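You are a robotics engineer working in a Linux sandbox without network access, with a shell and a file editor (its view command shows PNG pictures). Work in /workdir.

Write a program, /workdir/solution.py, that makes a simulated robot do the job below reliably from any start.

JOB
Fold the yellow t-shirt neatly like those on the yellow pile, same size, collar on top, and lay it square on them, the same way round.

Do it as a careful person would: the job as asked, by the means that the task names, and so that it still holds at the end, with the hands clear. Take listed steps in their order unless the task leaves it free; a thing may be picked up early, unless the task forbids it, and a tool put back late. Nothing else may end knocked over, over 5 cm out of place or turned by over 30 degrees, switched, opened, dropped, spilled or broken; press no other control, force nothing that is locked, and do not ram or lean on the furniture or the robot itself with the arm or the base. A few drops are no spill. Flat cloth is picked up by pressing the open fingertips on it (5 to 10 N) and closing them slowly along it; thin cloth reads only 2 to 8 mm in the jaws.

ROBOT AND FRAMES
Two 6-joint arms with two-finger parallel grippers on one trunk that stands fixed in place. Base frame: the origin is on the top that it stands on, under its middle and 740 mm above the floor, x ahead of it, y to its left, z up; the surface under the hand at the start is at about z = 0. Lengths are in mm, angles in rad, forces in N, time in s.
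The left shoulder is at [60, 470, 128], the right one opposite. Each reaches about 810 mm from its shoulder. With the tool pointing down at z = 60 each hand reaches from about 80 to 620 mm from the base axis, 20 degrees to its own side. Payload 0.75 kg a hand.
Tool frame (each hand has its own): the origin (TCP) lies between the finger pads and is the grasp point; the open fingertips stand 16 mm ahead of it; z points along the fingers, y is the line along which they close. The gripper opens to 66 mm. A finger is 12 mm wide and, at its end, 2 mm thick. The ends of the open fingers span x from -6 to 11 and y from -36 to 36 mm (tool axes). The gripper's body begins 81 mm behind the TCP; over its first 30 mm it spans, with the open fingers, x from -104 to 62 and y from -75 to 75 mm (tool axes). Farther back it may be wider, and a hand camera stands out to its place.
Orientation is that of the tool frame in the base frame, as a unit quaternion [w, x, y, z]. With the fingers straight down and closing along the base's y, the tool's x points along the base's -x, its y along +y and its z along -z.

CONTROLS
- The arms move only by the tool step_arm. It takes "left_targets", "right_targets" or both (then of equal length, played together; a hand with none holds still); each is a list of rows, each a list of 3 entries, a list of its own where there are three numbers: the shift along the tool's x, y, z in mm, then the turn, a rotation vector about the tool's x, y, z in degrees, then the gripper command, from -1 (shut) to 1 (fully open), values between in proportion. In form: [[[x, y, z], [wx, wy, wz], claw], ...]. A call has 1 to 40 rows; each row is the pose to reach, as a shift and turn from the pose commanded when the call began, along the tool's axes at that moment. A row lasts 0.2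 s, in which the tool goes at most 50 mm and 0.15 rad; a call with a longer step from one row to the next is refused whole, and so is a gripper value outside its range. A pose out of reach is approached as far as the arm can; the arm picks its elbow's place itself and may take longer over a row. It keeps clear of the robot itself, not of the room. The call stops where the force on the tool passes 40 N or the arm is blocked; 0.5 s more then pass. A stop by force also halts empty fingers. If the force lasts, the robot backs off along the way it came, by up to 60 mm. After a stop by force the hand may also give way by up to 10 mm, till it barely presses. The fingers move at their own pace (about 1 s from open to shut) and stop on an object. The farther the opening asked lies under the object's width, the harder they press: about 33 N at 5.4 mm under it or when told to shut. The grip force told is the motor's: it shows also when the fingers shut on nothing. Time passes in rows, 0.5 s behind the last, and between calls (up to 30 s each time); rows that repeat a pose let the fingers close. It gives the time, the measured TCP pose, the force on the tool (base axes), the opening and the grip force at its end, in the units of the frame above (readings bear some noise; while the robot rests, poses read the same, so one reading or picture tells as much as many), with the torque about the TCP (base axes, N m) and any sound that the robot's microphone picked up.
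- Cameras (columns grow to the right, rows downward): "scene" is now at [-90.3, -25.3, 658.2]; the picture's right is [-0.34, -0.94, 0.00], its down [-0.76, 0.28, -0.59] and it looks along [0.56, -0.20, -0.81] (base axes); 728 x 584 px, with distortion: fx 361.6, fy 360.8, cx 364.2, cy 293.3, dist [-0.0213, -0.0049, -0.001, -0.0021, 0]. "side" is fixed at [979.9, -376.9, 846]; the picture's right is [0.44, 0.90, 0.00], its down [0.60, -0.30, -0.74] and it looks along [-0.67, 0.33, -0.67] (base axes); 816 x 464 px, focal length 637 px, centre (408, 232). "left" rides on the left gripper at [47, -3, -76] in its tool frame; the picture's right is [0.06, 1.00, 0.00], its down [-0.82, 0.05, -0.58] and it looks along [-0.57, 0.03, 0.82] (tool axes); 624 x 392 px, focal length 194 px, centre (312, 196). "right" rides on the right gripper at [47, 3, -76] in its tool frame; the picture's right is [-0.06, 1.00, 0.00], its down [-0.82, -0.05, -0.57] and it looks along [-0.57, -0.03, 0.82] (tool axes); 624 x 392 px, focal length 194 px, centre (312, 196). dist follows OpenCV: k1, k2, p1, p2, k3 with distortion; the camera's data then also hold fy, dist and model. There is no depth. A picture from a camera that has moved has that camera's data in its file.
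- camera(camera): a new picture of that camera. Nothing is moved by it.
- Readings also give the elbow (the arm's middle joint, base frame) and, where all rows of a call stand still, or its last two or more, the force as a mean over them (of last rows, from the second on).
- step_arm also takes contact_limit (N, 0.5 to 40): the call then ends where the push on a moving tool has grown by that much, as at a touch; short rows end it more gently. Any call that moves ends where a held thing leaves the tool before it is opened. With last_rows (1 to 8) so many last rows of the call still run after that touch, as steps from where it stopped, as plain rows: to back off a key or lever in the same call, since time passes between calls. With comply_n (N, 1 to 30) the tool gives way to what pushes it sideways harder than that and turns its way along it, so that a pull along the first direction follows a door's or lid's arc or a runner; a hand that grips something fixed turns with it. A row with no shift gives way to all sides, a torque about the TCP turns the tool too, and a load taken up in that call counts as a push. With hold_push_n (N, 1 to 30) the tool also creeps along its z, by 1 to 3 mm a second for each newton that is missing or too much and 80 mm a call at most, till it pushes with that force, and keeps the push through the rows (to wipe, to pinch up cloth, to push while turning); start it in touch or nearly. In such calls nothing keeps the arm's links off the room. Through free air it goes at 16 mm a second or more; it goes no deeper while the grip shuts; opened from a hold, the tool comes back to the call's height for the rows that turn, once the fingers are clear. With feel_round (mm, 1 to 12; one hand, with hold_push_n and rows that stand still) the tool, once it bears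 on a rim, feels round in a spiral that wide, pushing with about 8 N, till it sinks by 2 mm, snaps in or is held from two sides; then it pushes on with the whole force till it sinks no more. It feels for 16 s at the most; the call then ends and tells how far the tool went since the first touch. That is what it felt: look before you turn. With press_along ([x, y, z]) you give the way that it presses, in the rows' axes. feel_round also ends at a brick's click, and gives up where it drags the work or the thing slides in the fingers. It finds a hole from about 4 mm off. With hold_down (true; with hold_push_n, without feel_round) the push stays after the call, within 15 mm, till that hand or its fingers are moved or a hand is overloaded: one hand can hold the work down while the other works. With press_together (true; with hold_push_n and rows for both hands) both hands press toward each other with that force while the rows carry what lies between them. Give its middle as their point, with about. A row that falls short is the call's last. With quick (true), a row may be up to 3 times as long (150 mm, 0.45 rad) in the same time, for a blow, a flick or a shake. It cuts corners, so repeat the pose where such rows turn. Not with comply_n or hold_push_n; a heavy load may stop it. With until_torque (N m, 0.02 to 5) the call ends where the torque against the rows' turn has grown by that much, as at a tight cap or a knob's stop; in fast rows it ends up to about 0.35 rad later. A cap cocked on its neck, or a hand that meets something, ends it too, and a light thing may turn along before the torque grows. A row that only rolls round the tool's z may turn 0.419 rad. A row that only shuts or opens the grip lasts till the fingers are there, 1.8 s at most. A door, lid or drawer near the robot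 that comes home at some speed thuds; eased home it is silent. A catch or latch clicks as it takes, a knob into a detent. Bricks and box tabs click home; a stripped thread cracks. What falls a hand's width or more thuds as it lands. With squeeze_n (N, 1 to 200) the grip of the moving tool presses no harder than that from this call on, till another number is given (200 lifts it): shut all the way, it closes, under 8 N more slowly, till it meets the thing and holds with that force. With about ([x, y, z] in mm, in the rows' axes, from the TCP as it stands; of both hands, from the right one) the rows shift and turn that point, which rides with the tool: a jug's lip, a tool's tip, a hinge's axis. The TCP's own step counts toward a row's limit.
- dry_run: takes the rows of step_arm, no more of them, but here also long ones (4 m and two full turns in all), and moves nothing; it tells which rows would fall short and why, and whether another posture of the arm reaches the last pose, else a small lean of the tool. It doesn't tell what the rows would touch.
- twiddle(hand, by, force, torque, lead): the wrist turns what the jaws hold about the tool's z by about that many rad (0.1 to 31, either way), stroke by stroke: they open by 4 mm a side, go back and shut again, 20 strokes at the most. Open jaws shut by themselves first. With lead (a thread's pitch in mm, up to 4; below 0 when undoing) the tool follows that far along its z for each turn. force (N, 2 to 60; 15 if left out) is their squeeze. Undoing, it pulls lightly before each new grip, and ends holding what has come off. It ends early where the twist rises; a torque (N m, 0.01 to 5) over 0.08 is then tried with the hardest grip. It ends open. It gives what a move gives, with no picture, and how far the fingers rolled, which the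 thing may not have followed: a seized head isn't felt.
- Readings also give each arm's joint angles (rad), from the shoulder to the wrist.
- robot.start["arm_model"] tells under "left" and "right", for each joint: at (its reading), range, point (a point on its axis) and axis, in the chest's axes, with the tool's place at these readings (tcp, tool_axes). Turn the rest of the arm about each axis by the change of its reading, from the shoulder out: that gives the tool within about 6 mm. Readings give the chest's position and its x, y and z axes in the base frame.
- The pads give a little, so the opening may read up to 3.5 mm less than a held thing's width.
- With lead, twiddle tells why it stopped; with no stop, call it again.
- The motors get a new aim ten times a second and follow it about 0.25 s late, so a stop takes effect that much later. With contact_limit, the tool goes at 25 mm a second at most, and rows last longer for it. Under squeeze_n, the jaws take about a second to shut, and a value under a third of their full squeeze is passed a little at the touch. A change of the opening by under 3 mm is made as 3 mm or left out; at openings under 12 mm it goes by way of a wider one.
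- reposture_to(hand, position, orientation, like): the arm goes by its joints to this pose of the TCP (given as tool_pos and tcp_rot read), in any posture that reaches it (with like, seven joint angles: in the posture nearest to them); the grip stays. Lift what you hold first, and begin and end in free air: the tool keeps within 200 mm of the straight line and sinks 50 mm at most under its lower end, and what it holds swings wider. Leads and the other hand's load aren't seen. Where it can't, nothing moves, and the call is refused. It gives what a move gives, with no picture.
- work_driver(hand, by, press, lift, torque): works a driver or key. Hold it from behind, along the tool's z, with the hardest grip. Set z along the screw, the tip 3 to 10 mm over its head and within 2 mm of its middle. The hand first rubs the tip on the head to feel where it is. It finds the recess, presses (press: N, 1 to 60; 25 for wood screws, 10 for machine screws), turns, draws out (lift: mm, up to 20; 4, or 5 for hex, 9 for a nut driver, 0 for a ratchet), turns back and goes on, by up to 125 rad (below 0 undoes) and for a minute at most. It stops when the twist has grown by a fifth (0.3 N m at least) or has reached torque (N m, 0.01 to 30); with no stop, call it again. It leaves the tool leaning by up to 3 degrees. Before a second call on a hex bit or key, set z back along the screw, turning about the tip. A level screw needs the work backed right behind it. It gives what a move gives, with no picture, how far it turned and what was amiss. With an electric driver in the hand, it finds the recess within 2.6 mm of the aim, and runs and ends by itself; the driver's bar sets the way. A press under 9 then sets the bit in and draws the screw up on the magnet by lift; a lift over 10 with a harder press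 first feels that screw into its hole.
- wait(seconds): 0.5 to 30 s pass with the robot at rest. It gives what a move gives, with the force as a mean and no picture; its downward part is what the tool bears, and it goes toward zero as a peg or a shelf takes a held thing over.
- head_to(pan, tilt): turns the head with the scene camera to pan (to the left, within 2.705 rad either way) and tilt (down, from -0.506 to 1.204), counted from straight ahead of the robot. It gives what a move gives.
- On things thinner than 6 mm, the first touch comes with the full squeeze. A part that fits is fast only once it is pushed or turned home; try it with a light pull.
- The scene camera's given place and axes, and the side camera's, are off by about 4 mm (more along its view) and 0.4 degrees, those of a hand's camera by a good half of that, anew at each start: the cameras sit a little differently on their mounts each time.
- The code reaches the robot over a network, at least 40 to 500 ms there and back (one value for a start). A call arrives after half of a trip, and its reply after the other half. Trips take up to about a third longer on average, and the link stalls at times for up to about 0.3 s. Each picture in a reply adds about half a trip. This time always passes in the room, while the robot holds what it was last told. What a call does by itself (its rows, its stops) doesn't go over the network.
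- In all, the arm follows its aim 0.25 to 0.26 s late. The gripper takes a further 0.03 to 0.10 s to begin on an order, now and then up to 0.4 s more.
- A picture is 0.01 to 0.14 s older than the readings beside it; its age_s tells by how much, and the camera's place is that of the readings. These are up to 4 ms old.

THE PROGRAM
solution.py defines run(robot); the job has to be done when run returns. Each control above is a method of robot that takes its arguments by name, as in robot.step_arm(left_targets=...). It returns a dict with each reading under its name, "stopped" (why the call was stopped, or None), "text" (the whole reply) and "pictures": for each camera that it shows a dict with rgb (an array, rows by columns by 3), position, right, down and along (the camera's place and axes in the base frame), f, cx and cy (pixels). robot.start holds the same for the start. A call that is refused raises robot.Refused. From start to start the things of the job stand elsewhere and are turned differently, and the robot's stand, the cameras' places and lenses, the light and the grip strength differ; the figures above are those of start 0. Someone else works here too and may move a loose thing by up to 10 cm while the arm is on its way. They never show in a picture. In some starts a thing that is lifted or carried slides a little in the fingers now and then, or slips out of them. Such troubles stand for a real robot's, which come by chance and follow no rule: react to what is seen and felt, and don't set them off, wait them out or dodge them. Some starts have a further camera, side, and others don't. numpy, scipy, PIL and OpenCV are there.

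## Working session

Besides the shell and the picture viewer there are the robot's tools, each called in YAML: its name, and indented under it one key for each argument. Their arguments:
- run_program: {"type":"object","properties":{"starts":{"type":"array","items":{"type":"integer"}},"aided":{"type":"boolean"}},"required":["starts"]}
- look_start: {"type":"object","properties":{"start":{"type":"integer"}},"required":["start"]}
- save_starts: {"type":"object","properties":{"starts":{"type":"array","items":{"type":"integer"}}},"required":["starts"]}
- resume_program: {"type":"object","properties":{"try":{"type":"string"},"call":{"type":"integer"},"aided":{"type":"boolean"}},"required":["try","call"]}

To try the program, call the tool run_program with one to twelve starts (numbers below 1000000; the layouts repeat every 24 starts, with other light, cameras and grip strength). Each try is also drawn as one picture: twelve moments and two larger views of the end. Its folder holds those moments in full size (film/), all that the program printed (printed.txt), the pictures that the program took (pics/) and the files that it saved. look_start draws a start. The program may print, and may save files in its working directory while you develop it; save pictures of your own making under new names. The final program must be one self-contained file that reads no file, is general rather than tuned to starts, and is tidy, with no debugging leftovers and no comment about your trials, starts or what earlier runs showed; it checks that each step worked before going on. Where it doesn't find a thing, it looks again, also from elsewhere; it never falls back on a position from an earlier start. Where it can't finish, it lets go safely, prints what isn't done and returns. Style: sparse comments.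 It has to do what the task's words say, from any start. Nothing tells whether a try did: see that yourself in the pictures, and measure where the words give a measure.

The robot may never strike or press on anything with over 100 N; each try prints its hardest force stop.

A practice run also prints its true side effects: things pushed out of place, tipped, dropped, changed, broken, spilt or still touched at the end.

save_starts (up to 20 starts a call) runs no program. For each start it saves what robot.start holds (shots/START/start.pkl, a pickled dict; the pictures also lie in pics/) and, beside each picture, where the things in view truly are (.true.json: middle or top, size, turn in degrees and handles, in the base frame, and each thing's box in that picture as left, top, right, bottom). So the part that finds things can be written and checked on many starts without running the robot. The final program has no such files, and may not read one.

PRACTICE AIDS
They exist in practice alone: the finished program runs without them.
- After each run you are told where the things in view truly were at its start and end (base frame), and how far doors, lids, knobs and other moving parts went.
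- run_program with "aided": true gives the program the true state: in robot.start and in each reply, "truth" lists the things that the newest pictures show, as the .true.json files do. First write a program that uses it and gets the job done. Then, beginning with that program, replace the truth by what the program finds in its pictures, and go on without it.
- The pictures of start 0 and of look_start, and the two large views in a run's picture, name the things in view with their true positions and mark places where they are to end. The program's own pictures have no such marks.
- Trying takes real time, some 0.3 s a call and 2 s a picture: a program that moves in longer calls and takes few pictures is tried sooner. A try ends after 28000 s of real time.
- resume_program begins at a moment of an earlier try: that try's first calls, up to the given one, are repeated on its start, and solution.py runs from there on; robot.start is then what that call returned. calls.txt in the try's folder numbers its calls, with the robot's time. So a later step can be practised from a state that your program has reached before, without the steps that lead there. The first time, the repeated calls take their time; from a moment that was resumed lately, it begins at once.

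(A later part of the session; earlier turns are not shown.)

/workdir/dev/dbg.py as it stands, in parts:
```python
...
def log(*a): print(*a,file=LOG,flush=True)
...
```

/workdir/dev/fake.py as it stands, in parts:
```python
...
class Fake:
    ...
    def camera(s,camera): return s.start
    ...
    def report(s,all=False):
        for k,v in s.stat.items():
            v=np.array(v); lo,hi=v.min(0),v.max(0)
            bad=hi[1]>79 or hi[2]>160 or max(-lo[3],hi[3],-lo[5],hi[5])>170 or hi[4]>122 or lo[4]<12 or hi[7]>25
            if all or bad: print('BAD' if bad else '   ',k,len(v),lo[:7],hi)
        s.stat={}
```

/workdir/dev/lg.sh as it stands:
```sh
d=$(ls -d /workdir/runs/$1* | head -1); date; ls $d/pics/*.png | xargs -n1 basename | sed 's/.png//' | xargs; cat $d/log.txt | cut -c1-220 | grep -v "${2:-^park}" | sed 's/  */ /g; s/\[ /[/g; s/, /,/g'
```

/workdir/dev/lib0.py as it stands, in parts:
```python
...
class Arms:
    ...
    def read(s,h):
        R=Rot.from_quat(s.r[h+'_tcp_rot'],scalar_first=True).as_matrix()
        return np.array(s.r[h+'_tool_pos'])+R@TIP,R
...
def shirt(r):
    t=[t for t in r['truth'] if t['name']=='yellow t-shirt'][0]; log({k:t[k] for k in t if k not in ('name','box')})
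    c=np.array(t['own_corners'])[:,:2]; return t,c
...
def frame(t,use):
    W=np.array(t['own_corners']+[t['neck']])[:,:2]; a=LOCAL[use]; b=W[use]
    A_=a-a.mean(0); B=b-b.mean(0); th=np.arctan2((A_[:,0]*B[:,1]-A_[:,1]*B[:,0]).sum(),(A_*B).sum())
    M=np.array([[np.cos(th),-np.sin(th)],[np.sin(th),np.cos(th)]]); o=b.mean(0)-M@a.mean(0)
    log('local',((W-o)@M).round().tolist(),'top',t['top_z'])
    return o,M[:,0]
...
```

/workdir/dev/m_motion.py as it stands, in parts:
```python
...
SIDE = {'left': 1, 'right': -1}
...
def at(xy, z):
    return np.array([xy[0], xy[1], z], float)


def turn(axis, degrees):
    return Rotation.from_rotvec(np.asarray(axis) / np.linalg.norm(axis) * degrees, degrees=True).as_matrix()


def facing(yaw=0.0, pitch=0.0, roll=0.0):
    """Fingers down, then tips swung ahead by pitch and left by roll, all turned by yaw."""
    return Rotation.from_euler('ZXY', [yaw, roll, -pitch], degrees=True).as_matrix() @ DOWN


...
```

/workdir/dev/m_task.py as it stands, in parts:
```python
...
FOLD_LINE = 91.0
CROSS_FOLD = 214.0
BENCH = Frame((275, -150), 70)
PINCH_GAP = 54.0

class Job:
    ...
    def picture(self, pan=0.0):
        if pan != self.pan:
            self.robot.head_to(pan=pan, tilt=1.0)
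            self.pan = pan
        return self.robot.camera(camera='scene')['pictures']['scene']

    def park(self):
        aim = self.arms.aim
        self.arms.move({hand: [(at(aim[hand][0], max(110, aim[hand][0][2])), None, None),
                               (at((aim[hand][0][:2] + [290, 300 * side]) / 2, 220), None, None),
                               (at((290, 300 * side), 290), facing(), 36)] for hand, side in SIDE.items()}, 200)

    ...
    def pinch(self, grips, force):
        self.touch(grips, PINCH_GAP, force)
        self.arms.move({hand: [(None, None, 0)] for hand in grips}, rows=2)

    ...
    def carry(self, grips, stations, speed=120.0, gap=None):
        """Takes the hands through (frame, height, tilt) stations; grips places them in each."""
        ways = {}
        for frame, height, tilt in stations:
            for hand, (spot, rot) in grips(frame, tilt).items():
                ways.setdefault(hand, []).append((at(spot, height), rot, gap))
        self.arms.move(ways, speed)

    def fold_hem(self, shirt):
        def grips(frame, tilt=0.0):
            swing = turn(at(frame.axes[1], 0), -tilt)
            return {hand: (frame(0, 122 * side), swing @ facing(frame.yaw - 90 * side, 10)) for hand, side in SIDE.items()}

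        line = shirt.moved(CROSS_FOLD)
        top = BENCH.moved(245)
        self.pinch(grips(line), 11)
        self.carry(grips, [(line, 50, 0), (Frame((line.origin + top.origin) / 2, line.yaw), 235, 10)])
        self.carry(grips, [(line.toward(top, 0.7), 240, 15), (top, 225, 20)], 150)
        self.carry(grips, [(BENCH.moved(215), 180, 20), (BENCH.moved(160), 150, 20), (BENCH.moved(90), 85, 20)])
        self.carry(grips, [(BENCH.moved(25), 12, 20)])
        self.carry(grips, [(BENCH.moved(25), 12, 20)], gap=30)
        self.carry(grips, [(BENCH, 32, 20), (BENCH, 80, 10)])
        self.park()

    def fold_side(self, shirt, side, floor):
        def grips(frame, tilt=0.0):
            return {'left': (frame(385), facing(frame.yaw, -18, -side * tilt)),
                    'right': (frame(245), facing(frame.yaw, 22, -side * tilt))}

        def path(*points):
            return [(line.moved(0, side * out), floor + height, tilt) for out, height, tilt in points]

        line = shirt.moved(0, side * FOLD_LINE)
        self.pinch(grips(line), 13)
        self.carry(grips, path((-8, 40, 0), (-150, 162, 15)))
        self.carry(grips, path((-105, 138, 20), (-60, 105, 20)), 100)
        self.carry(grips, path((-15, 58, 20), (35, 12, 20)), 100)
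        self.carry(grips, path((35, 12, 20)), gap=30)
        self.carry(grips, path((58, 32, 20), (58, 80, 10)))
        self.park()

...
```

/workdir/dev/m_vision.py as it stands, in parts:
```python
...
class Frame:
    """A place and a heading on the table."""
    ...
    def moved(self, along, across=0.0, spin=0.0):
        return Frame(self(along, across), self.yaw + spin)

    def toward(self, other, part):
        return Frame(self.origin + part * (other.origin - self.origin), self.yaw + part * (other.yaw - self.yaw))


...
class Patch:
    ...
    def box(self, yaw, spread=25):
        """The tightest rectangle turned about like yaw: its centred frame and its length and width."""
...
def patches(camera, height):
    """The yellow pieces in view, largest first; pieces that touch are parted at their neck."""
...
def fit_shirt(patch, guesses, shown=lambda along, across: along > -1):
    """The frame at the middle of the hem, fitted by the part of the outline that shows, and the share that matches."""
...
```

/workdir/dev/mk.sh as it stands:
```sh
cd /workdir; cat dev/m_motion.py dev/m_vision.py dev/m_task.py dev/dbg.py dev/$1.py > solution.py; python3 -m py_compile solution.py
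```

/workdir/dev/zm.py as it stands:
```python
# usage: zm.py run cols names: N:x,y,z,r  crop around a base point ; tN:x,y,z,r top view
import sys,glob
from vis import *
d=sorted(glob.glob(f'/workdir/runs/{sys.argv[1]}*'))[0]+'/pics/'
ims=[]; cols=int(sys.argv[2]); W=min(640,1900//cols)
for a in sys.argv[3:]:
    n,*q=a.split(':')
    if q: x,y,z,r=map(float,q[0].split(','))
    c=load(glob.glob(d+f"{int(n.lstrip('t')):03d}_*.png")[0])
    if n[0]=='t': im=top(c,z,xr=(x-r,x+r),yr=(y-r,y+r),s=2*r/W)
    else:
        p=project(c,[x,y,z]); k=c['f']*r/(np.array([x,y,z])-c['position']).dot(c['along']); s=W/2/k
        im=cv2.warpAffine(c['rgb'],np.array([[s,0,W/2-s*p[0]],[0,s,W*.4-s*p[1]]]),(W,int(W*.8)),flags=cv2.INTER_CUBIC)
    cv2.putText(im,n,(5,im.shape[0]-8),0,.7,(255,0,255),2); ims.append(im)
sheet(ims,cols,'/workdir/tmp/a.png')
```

View /workdir/tmp/a.png

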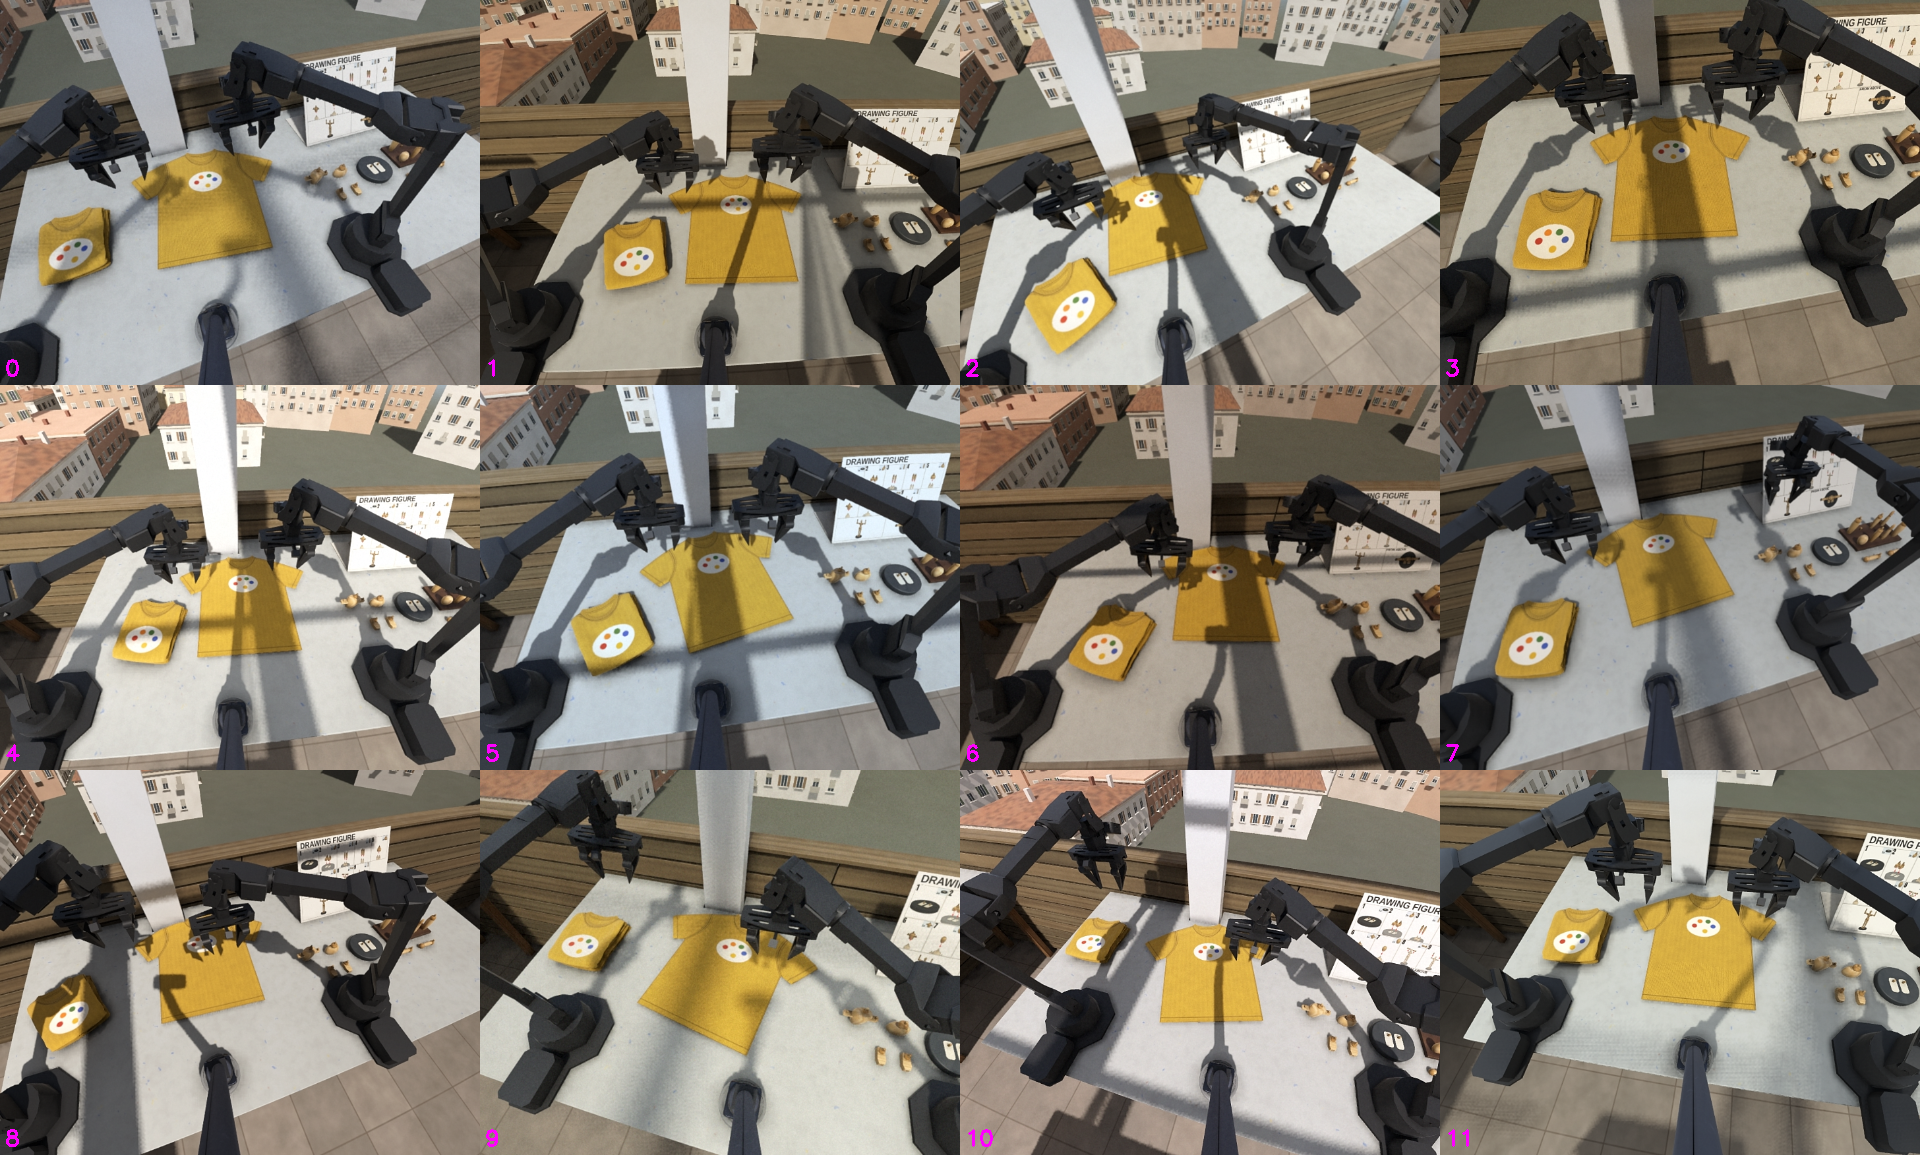

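```bash
cd /workdir/dev; cp m_task.py old_task_planB.py; python3 - <<'E'
s=open('m_task.py').read()
a=s.index("    def fold_hem(self, shirt):"); b=s.index("    def fold_side(")
s=s[:a]+'''    def fold_hem(self, shirt, bench):
        def grips(frame, tilt=0.0):
            swing = turn(at(frame.axes[1], 0), tilt)
            return {hand: (frame(0, 122 * side), swing @ facing(frame.yaw - 90 * side, 10)) for hand, side in SIDE.items()}

        line = shirt.moved(CROSS_FOLD)
        top = bench.moved(-245)
        self.pinch(grips(line), 11)
        self.carry(grips, [(line, 50, 0), (line.toward(top, 0.5), 235, 0)])
        self.carry(grips, [(top, 228, 0)], 150)
        self.carry(grips, [(bench.moved(-212), 185, 5), (bench.moved(-160), 152, 10)])
        self.carry(grips, [(bench.moved(-90), 88, 15)])
        self.carry(grips, [(bench.moved(-25), 12, 18)])
        self.carry(grips, [(bench.moved(-25), 12, 18)], gap=30)
        self.carry(grips, [(bench, 32, 18), (bench, 80, 5)])
        self.park()

'''+s[b:]
s=s.replace("CROSS_FOLD = 214.0","CROSS_FOLD = 212.0").replace("BENCH = Frame((275, -150), 70)\n","")
open('m_task.py','w').write(s)
E
cat > g1.py <<'E'
def run(robot):
    CAMS.update(fold_hem=['side'])
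    J=Job(robot); J.park()
    def see(z=3): return patches(J.picture(0.15),z)
    pile=patches(J.picture(0.15),42)[1]; pb,ps=pile.box(0,44); P=Frame(pile.motif,pb.yaw+1).moved(44); log('pile',P,ps)
    def mine(z=3): return max(see(z),key=lambda p:np.linalg.norm(p.middle-P.origin))
    p=mine(); s,q=fit_shirt(p,[Frame(p.middle,a).moved(-230) for a in (-30,0,30)]); log('shirt',s,q)
    J.fold_hem(s,Frame((295,min(P.origin[1]-395,60)),20).moved(115))
    p=mine(6); robot.camera(camera='side')
E
cat > /workdir/tmp/k.py <<'E'
from fake import *
for s,cy in ((Frame((235,-122),-12),-150),(Frame((140,-60),16),-150),(Frame((200,-50),0),-150),(Frame((140,174),-12),60),(Frame((140,174),10),100)):
    R=Fake(); J=Job(R); J.park(); J.fold_hem(s,Frame((295,cy),20).moved(115)); R.report(1)
E
PYTHONPATH=. python3 /workdir/tmp/k.py | grep -v park; bash mk.sh g1
```

```text
Traceback (most recent call last):
  File "/workdir/tmp/k.py", line 1, in <module>
    from fake import *
  File "/workdir/dev/fake.py", line 2, in <module>
    import vis
  File "/workdir/dev/vis.py", line 1, in <module>
    import numpy as np, cv2, json, pickle
ModuleNotFoundError: No module named 'cv2'
```

```bash
cd /workdir/dev; mv ../tmp/k.py k.py; python3 k.py | grep -v park
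```

```text
    ('fold_hem', 'left') 62 [-84.   2.  35. -22.  54. -32. 477.] [-38.  66.  76.   2. 101.  56. 579.   8.   1.]
    ('fold_hem', 'right') 62 [ 23. -18.  59.   0.  46. -85. 371.] [ 37.  49. 104.  12. 101.  30. 527.   8.   1.]
    ('fold_hem', 'left') 60 [-84.  -1.  35. -22.  43. -33. 404.] [-38.  54.  96.   2. 101.  25. 579.   7.   0.]
    ('fold_hem', 'right') 60 [ 27. -18.  59.   0.  55. -85. 371.] [ 44.  49. 104.  12. 101.  30. 527.   8.   0.]
    ('fold_hem', 'left') 60 [-84.   1.  35. -22.  59. -31. 467.] [-38.  54.  79.   2. 100.  48. 579.   7.   0.]
    ('fold_hem', 'right') 60 [ 27. -18.  59.   0.  51. -85. 371.] [ 37.  49. 104.  12. 100.  30. 527.   8.   0.]
    ('fold_hem', 'left') 61 [-79.  -2.  80. -24.  48. -29. 376.] [-29.  29. 103.   2. 101.  81. 464.   9.   0.]
    ('fold_hem', 'right') 61 [ 39.   0.  35.   0.  58. -65. 466.] [ 64.  64.  79.  18. 101.  34. 579.   7.   0.]
    ('fold_hem', 'left') 63 [-78. -12.  81. -24.  39. -30. 289.] [-21.  27. 123.   1. 101.  69. 461.   7.   1.]
    ('fold_hem', 'right') 63 [ 40.   1.  35.   0.  59. -63. 476.] [ 66.  65.  76.  19. 101.  33. 579.   8.   1.]
```

run_program:
  starts: [2]
  aided: true

```text
start 2: the program ran to its end; ended at 43 s after 28 calls; force stops 0; side effects: none; picture: runs/014_start2/film.png
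truly, at the start (base frame, mm): yellow t-shirt middle [458.0, -56.0, 2.0], its own corners (two of the hem, then the upper outer ends) [[250.0, 139.0, 2.0], [207.0, -191.0, 2.0], [540.0, -321.0, 3.0], [605.0, 178.0, 3.0]], the middle of its top edge [657.0, -81.0, 4.0], 100% lying open; folded yellow t-shirt middle [215.0, 247.0, 31.0], turned -67.0 degrees; folded yellow t-shirt middle [228.0, 243.0, 10.0], turned -69.0 degrees; wooden chest middle [324.0, -455.0, 39.0], turned -90.0 degrees; wooden foot middle [239.0, -510.0, 17.0], turned -90.0 degrees; wooden pelvis middle [325.0, -560.0, 27.0], turned -90.0 degrees; wooden foot middle [239.0, -570.0, 17.0], turned -90.0 degrees
truly, at the end (base frame, mm): yellow t-shirt middle [295.0, -146.0, 8.0], its own corners (two of the hem, then the upper outer ends) [[145.0, -38.0, 18.0], [255.0, -327.0, 8.0], [328.0, -332.0, 2.0], [171.0, 15.0, 3.0]], the middle of its top edge [185.0, -194.0, 3.0], 52% lying open; folded yellow t-shirt middle [215.0, 247.0, 31.0], turned -67.0 degrees; folded yellow t-shirt middle [228.0, 243.0, 10.0], turned -69.0 degrees; wooden chest middle [324.0, -455.0, 39.0], turned -90.0 degrees; wooden foot middle [239.0, -510.0, 17.0], turned -90.0 degrees; wooden pelvis middle [325.0, -560.0, 27.0], turned -90.0 degrees; wooden foot middle [239.0, -570.0, 17.0], turned -90.0 degrees
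```

```bash
cd /workdir; bash dev/lg.sh 014; cat runs/014*/calls.txt | cut -c1-60 | tail -8; cd dev; S=$(ls ../runs/014*/pics/*side.png | xargs -n1 basename | cut -c1-3 | grep -v 000 | sed 's/$/:290,-140,60,300/'); L=$(ls ../runs/014*/pics/*scene.png | tail -1 | xargs basename | cut -c1-3); python3 zm.py 014 3 $S t$L:290,-100,5,330
```

```text
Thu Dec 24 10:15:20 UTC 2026
000_left 000_right 000_scene 000_side 003_scene 004_scene 008_scene 014_side 017_side 019_side 021_side 024_side 026_side 028_side 032_scene 033_side
 T [[250,139,2],[207,-191,2],[540,-321,3],[605,178,3],[657,-81,4]] 31.0
pile <[207.7 244.1] 24.0> [204. 175.3]
shirt <[223.3 -27.7] -7.3> 1.0
touch t8.6 w12 | l [449 66 22] e[0 -1 2] F[4 -3 6] op 54.8 0 | r [418 -176 22] e[0 -1 2] F[3 3 7] op 54.8 0 
press t12.0 w27 | l [449 66 -6] e[1 -4 10] F[3 -2 13] op 52.9 0 | r [418 -176 -6] e[2 1 9] F[4 3 14] op 54.4 0 
 T [[254,140,2],[208,-191,2],[539,-321,3],[604,178,3],[657,-81,4]] 31.0
press t13.0 w34 | l [449 66 -10] e[2 -4 15] F[0 0 15] op 53.3 0 | r [418 -176 -10] e[4 2 13] F[-1 -1 16] op 54.4 0 
pinch t19.6 w73 | l [449 66 -10] e[0 -8 14] F[1 -2 13] op 6.3 5 | r [418 -176 -10] e[5 1 12] F[3 1 16] op 6.3 6 
 T [[279,140,2],[224,-189,2],[513,-320,3],[584,174,7],[641,-86,2]] 28.0
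fold_hem t23.2 w100 | l [290 -4 235] e[-1 -1 -2] F[4 -7 -4] op 3.0 33 | r [317 -246 235] e[2 0 0] F[2 1 -9] op 3.0 33 
 T [[218,-20,58],[278,-281,43],[286,-306,88],[247,45,72],[291,-130,16]] 251.0
fold_hem t25.4 w117 | l [131 -81 228] e[-2 3 3] F[-1 6 0] op 3.0 33 | r [215 -310 228] e[1 1 1] F[9 7 6] op 3.0 33 
 T [[69,-126,57],[186,-346,36],[194,-366,80],[60,-64,69],[152,-199,13]] 249.0
fold_hem t27.7 w134 | l [211 -52 152] e[2 2 -3] F[9 -24 5] op 3.0 33 | r [294 -281 152] e[-2 -2 2] F[-12 -6 -4] op 3.0 33 
 T [[100,-79,2],[222,-333,1],[336,-344,8],[146,7,2],[155,-205,2]] 170.0
fold_hem t29.4 w147 | l [277 -28 88] e[1 3 3] F[2 -4 5] op 3.0 32 | r [360 -257 88] e[-1 -1 3] F[-13 -6 -1] op 3.0 33 
 T [[108,-63,13],[226,-328,4],[327,-335,1],[148,6,3],[165,-207,3]] 108.0
fold_hem t31.5 w160 | l [338 -5 12] e[0 1 3] F[-12 15 1] op 3.0 34 | r [421 -235 12] e[-1 1 3] F[-18 -8 -1] op 3.0 33 
 T [[147,-41,25],[255,-327,8],[328,-332,3],[170,15,3],[185,-194,4]] 34.0
fold_hem t33.2 w170 | l [338 -5 12] e[1 0 2] F[-12 13 1] op 30.0 0 | r [421 -235 12] e[0 0 3] F[-18 -8 -1] op 30.0 0 
 T [[145,-38,18],[255,-327,8],[328,-332,2],[171,15,3],[185,-194,3]] 30.0
fold_hem t35.2 w179 | l [361 3 80] e[1 -1 2] F[-1 2 -7] op 30.0 0 | r [445 -226 80] e[-2 -2 0] F[20 10 1] op 30.0 0 
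21 33.2 s step_arm
22 33.4 s camera
23 35.2 s step_arm
24 35.4 s camera
25 40.7 s step_arm
26 42.0 s head_to
27 42.1 s camera
28 42.6 s camera
```

View /workdir/tmp/a.png

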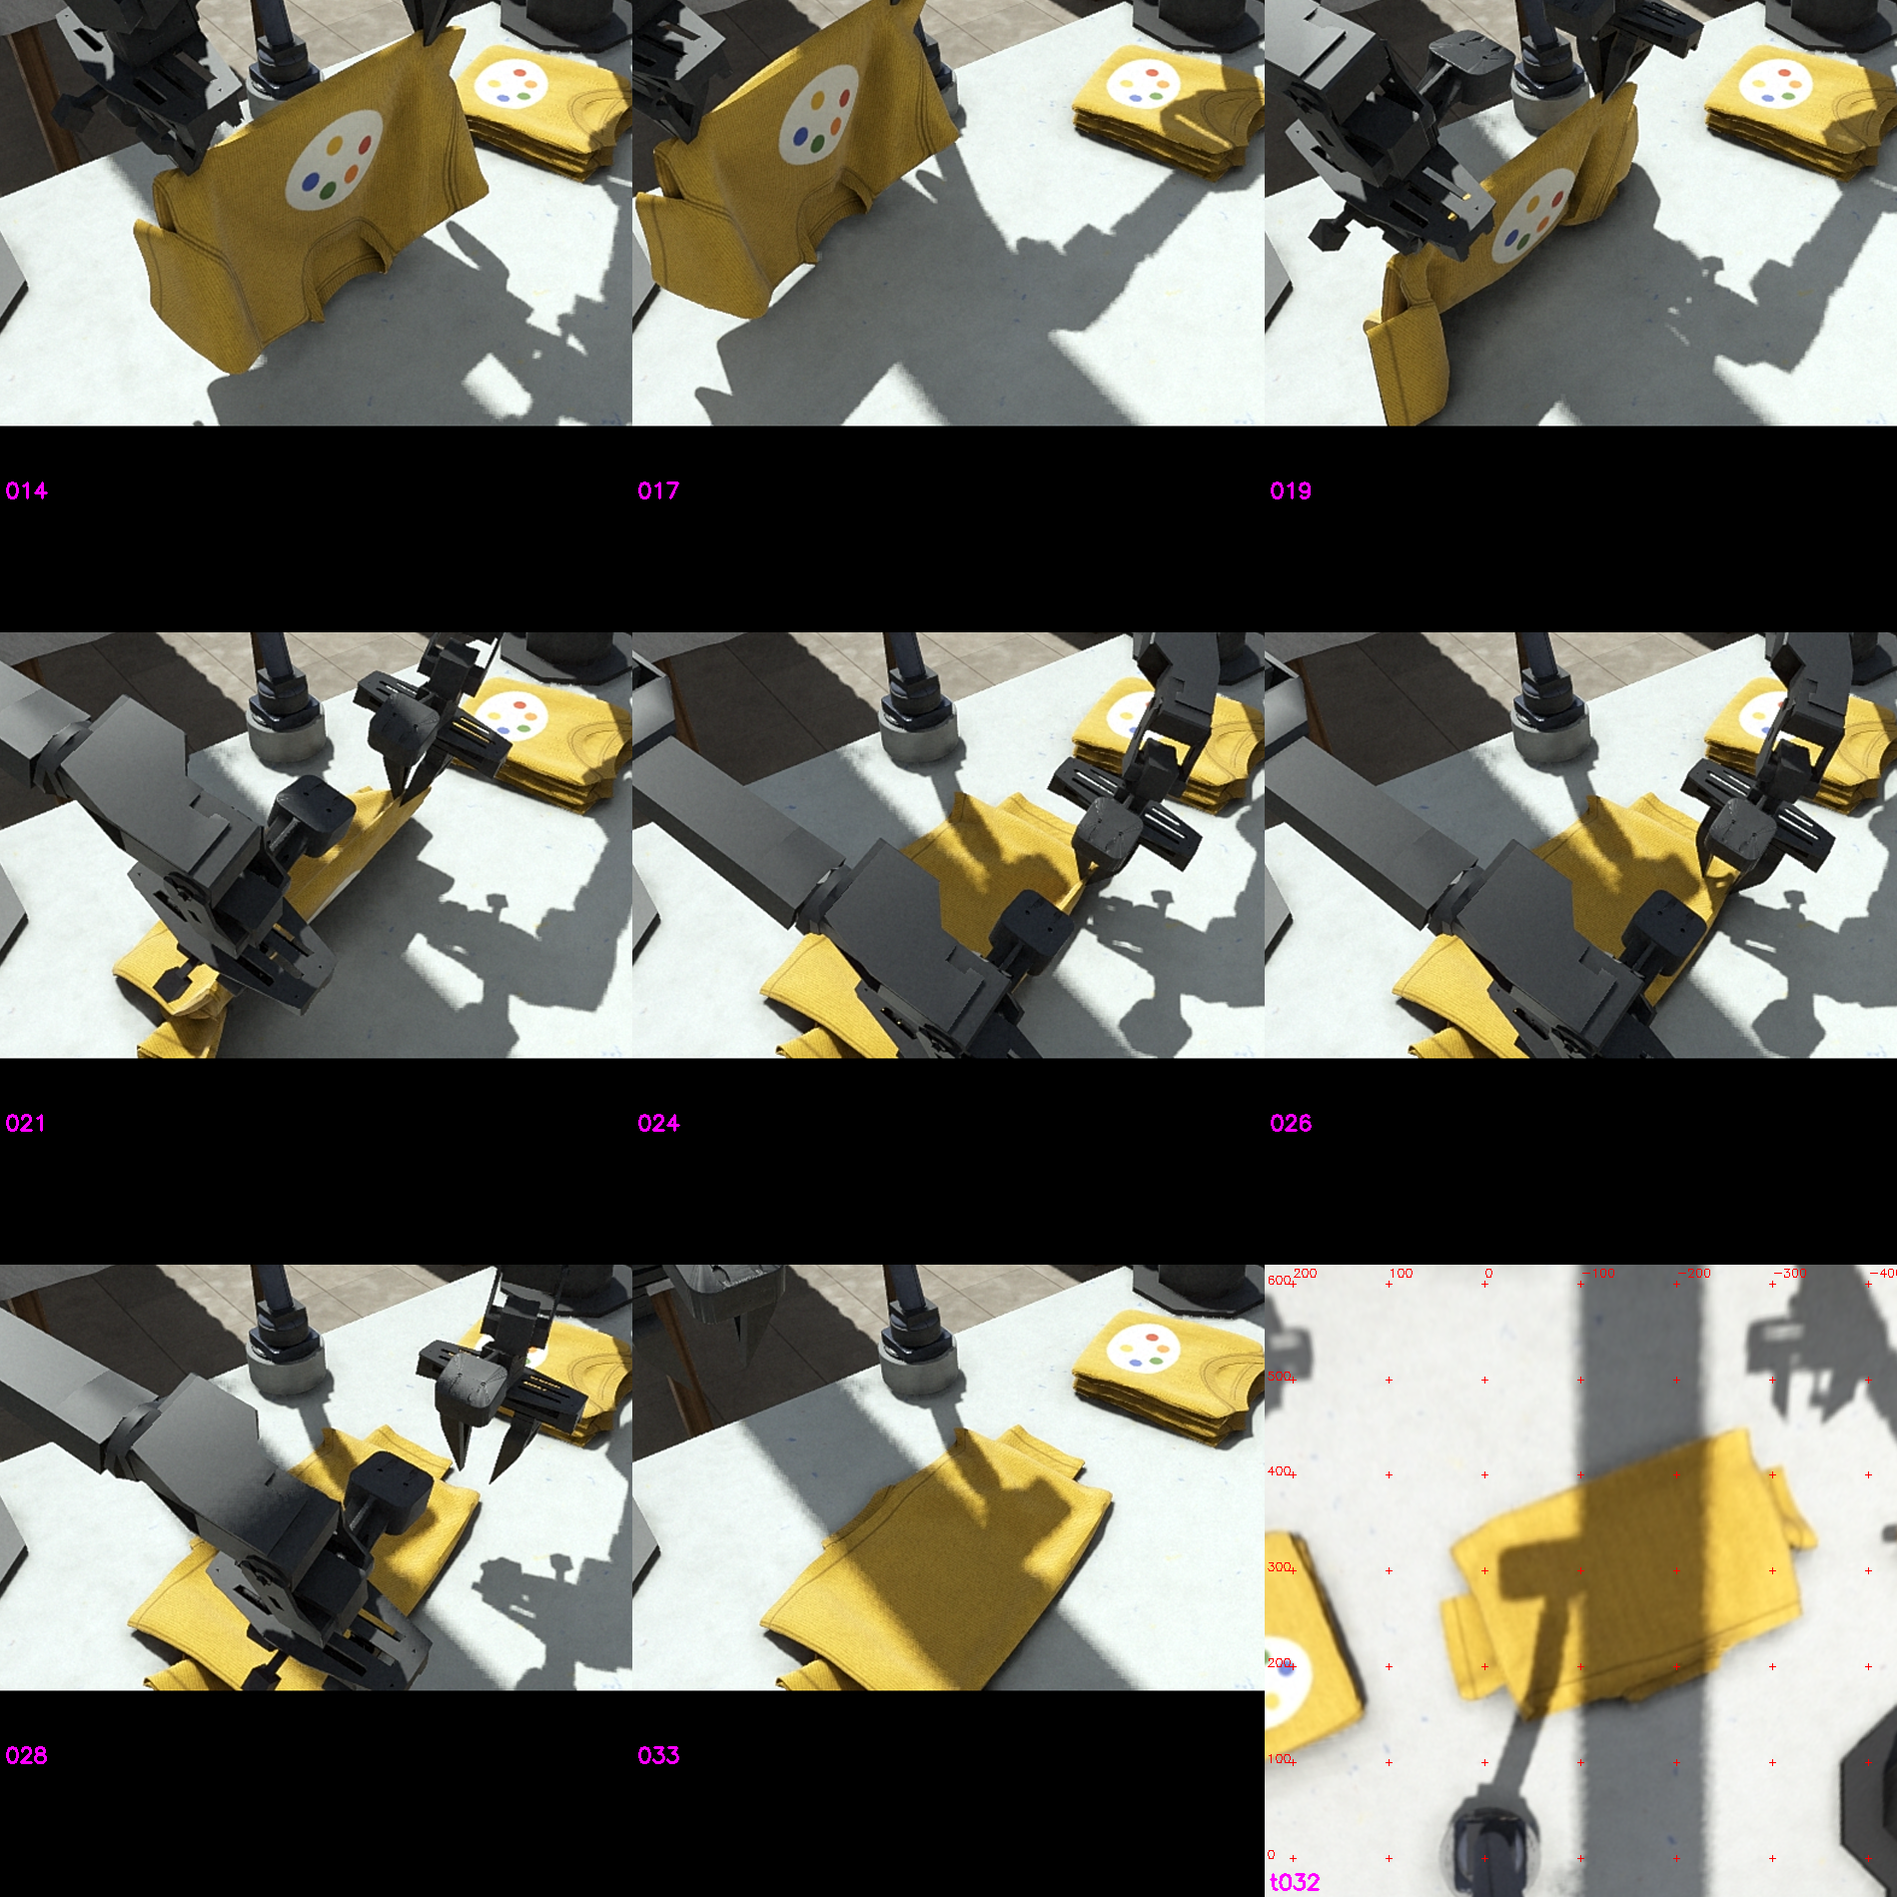

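```bash
cd /workdir/dev; sed -i 's/frame(0, 122 \* side), swing @ facing(frame.yaw - 90 \* side, 10))/frame(0, 152 * side), swing @ facing(frame.yaw - 90 * side, 5))/' m_task.py; sed -i "s/CAMS.update(fold_hem=\['side'\])/CAMS.update(fold_hem=['side','scene'])/; s/Frame((295,min(P.origin\[1\]-395,60)),20)/Frame((305,min(P.origin[1]-380,60)),15)/" g1.py; bash mk.sh g1
cat > seq.sh <<'E'
# seq.sh RUN cols x,y,z,r cam [first] [last] ; final top view appended
cd /workdir/dev; S=$(ls ../runs/$1*/pics/*_$4.png | xargs -n1 basename | cut -c1-3 | awk -v a=${5:-1} -v b=${6:-999} '$1+0>=a && $1+0<=b' | sed "s/$/:$3/"); L=$(ls ../runs/$1*/pics/*scene.png | tail -1 | xargs basename | cut -c1-3); python3 zm.py $1 $2 $S t$L:$(echo $3 | awk -F, '{print $1","$2",6,"$4}')
E
```

```text
(no output)
```

run_program:
  starts: [2]
  aided: true

```text
start 2: the program ran to its end; ended at 45 s after 35 calls; force stops 0; side effects: none; picture: runs/015_start2/film.png
truly, at the start (base frame, mm): yellow t-shirt middle [458.0, -56.0, 2.0], its own corners (two of the hem, then the upper outer ends) [[250.0, 139.0, 2.0], [207.0, -191.0, 2.0], [540.0, -321.0, 3.0], [605.0, 178.0, 3.0]], the middle of its top edge [657.0, -81.0, 4.0], 100% lying open; folded yellow t-shirt middle [215.0, 247.0, 31.0], turned -67.0 degrees; folded yellow t-shirt middle [228.0, 243.0, 10.0], turned -69.0 degrees; wooden chest middle [324.0, -455.0, 39.0], turned -90.0 degrees; wooden foot middle [239.0, -510.0, 17.0], turned -90.0 degrees; wooden pelvis middle [325.0, -560.0, 27.0], turned -90.0 degrees; wooden foot middle [239.0, -570.0, 17.0], turned -90.0 degrees
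truly, at the end (base frame, mm): yellow t-shirt middle [306.0, -128.0, 8.0], its own corners (two of the hem, then the upper outer ends) [[171.0, 10.0, 23.0], [235.0, -300.0, 11.0], [378.0, -336.0, 3.0], [248.0, 74.0, 1.0]], the middle of its top edge [197.0, -168.0, 2.0], 52% lying open; folded yellow t-shirt middle [215.0, 247.0, 31.0], turned -67.0 degrees; folded yellow t-shirt middle [228.0, 243.0, 10.0], turned -69.0 degrees; wooden chest middle [324.0, -455.0, 39.0], turned -90.0 degrees; wooden foot middle [239.0, -510.0, 17.0], turned -90.0 degrees; wooden pelvis middle [325.0, -560.0, 27.0], turned -90.0 degrees; wooden foot middle [239.0, -570.0, 17.0], turned -90.0 degrees
```

```bash
cd /workdir; bash dev/lg.sh 015; bash dev/seq.sh 015 4 280,-140,50,320 's*' 12 32
```

```text
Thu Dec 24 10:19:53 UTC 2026
000_left 000_right 000_scene 000_side 003_scene 004_scene 008_scene 014_side 015_scene 017_side 018_scene 020_side 021_scene 023_side 024_scene 026_side 027_scene 029_side 030_scene 032_side 033_scene 037_scene 038_side
 T [[250,139,2],[207,-191,2],[540,-321,3],[605,178,3],[657,-81,4]] 31.0
pile <[207.4 244.7] 25.0> [204. 174.9]
shirt <[223.3 -27.8] -7.3> 1.0
touch t8.5 w8 | l [453 96 22] e[1 -1 4] F[4 -3 5] op 54.8 0 | r [414 -205 22] e[1 -1 3] F[3 3 6] op 54.8 0 
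press t12.0 w19 | l [453 96 -6] e[1 -3 10] F[2 0 14] op 52.5 0 | r [414 -205 -6] e[2 0 8] F[4 3 14] op 54.4 0 
press t13.5 w34 | l [453 96 -10] e[2 -5 14] F[4 -2 16] op 51.8 0 | r [414 -205 -11] e[4 1 12] F[2 1 17] op 54.0 0 
 T [[255,140,2],[209,-191,2],[539,-321,3],[605,178,3],[657,-81,4]] 31.0
pinch t20.2 w84 | l [453 96 -10] e[0 -8 13] F[2 -4 14] op 7.0 3 | r [414 -205 -11] e[4 0 11] F[-2 -4 14] op 1.9 33 
 T [[282,145,2],[214,-181,2],[512,-322,2],[595,175,3],[642,-89,2]] 23.0
fold_hem t23.7 w103 | l [296 40 235] e[0 -1 -1] F[-2 4 -9] op 3.0 32 | r [317 -263 235] e[1 1 0] F[0 0 -9] op 1.9 33 
 T [[230,21,60],[285,-257,31],[274,-292,96],[252,58,75],[307,-118,20]] 246.0
fold_hem t26.2 w119 | l [140 -22 228] e[-2 2 1] F[-4 22 -10] op 3.0 33 | r [219 -316 228] e[1 1 1] F[9 7 5] op 1.9 32 
 T [[68,-54,55],[181,-315,25],[174,-341,90],[80,-17,71],[171,-175,14]] 240.0
fold_hem t28.7 w134 | l [222 0 152] e[2 2 6] F[1 -3 6] op 3.0 33 | r [301 -294 152] e[-2 -2 3] F[-12 -5 -6] op 1.9 33 
 T [[116,-21,8],[202,-309,10],[326,-355,21],[154,53,13],[185,-174,2]] 169.0
fold_hem t30.7 w147 | l [290 18 88] e[1 2 3] F[-2 1 4] op 3.0 32 | r [368 -276 88] e[0 0 3] F[-14 -6 -2] op 1.9 32 
 T [[138,-15,15],[204,-300,11],[350,-333,2],[220,59,1],[178,-173,2]] 104.0
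fold_hem t33.0 w163 | l [353 35 12] e[1 0 4] F[-12 14 1] op 3.0 32 | r [431 -259 12] e[0 0 3] F[-17 -7 -1] op 1.9 33 
 T [[170,9,26],[235,-300,11],[377,-336,3],[247,74,1],[197,-168,2]] 32.0
fold_hem t34.9 w180 | l [353 35 12] e[2 -1 5] F[-6 6 2] op 30.0 0 | r [431 -259 12] e[1 1 3] F[-12 -6 1] op 30.0 0 
fold_hem t37.1 w194 | l [377 41 80] e[0 0 2] F[16 -19 0] op 30.0 0 | r [455 -252 80] e[-2 -1 0] F[19 8 1] op 30.0 0 
```

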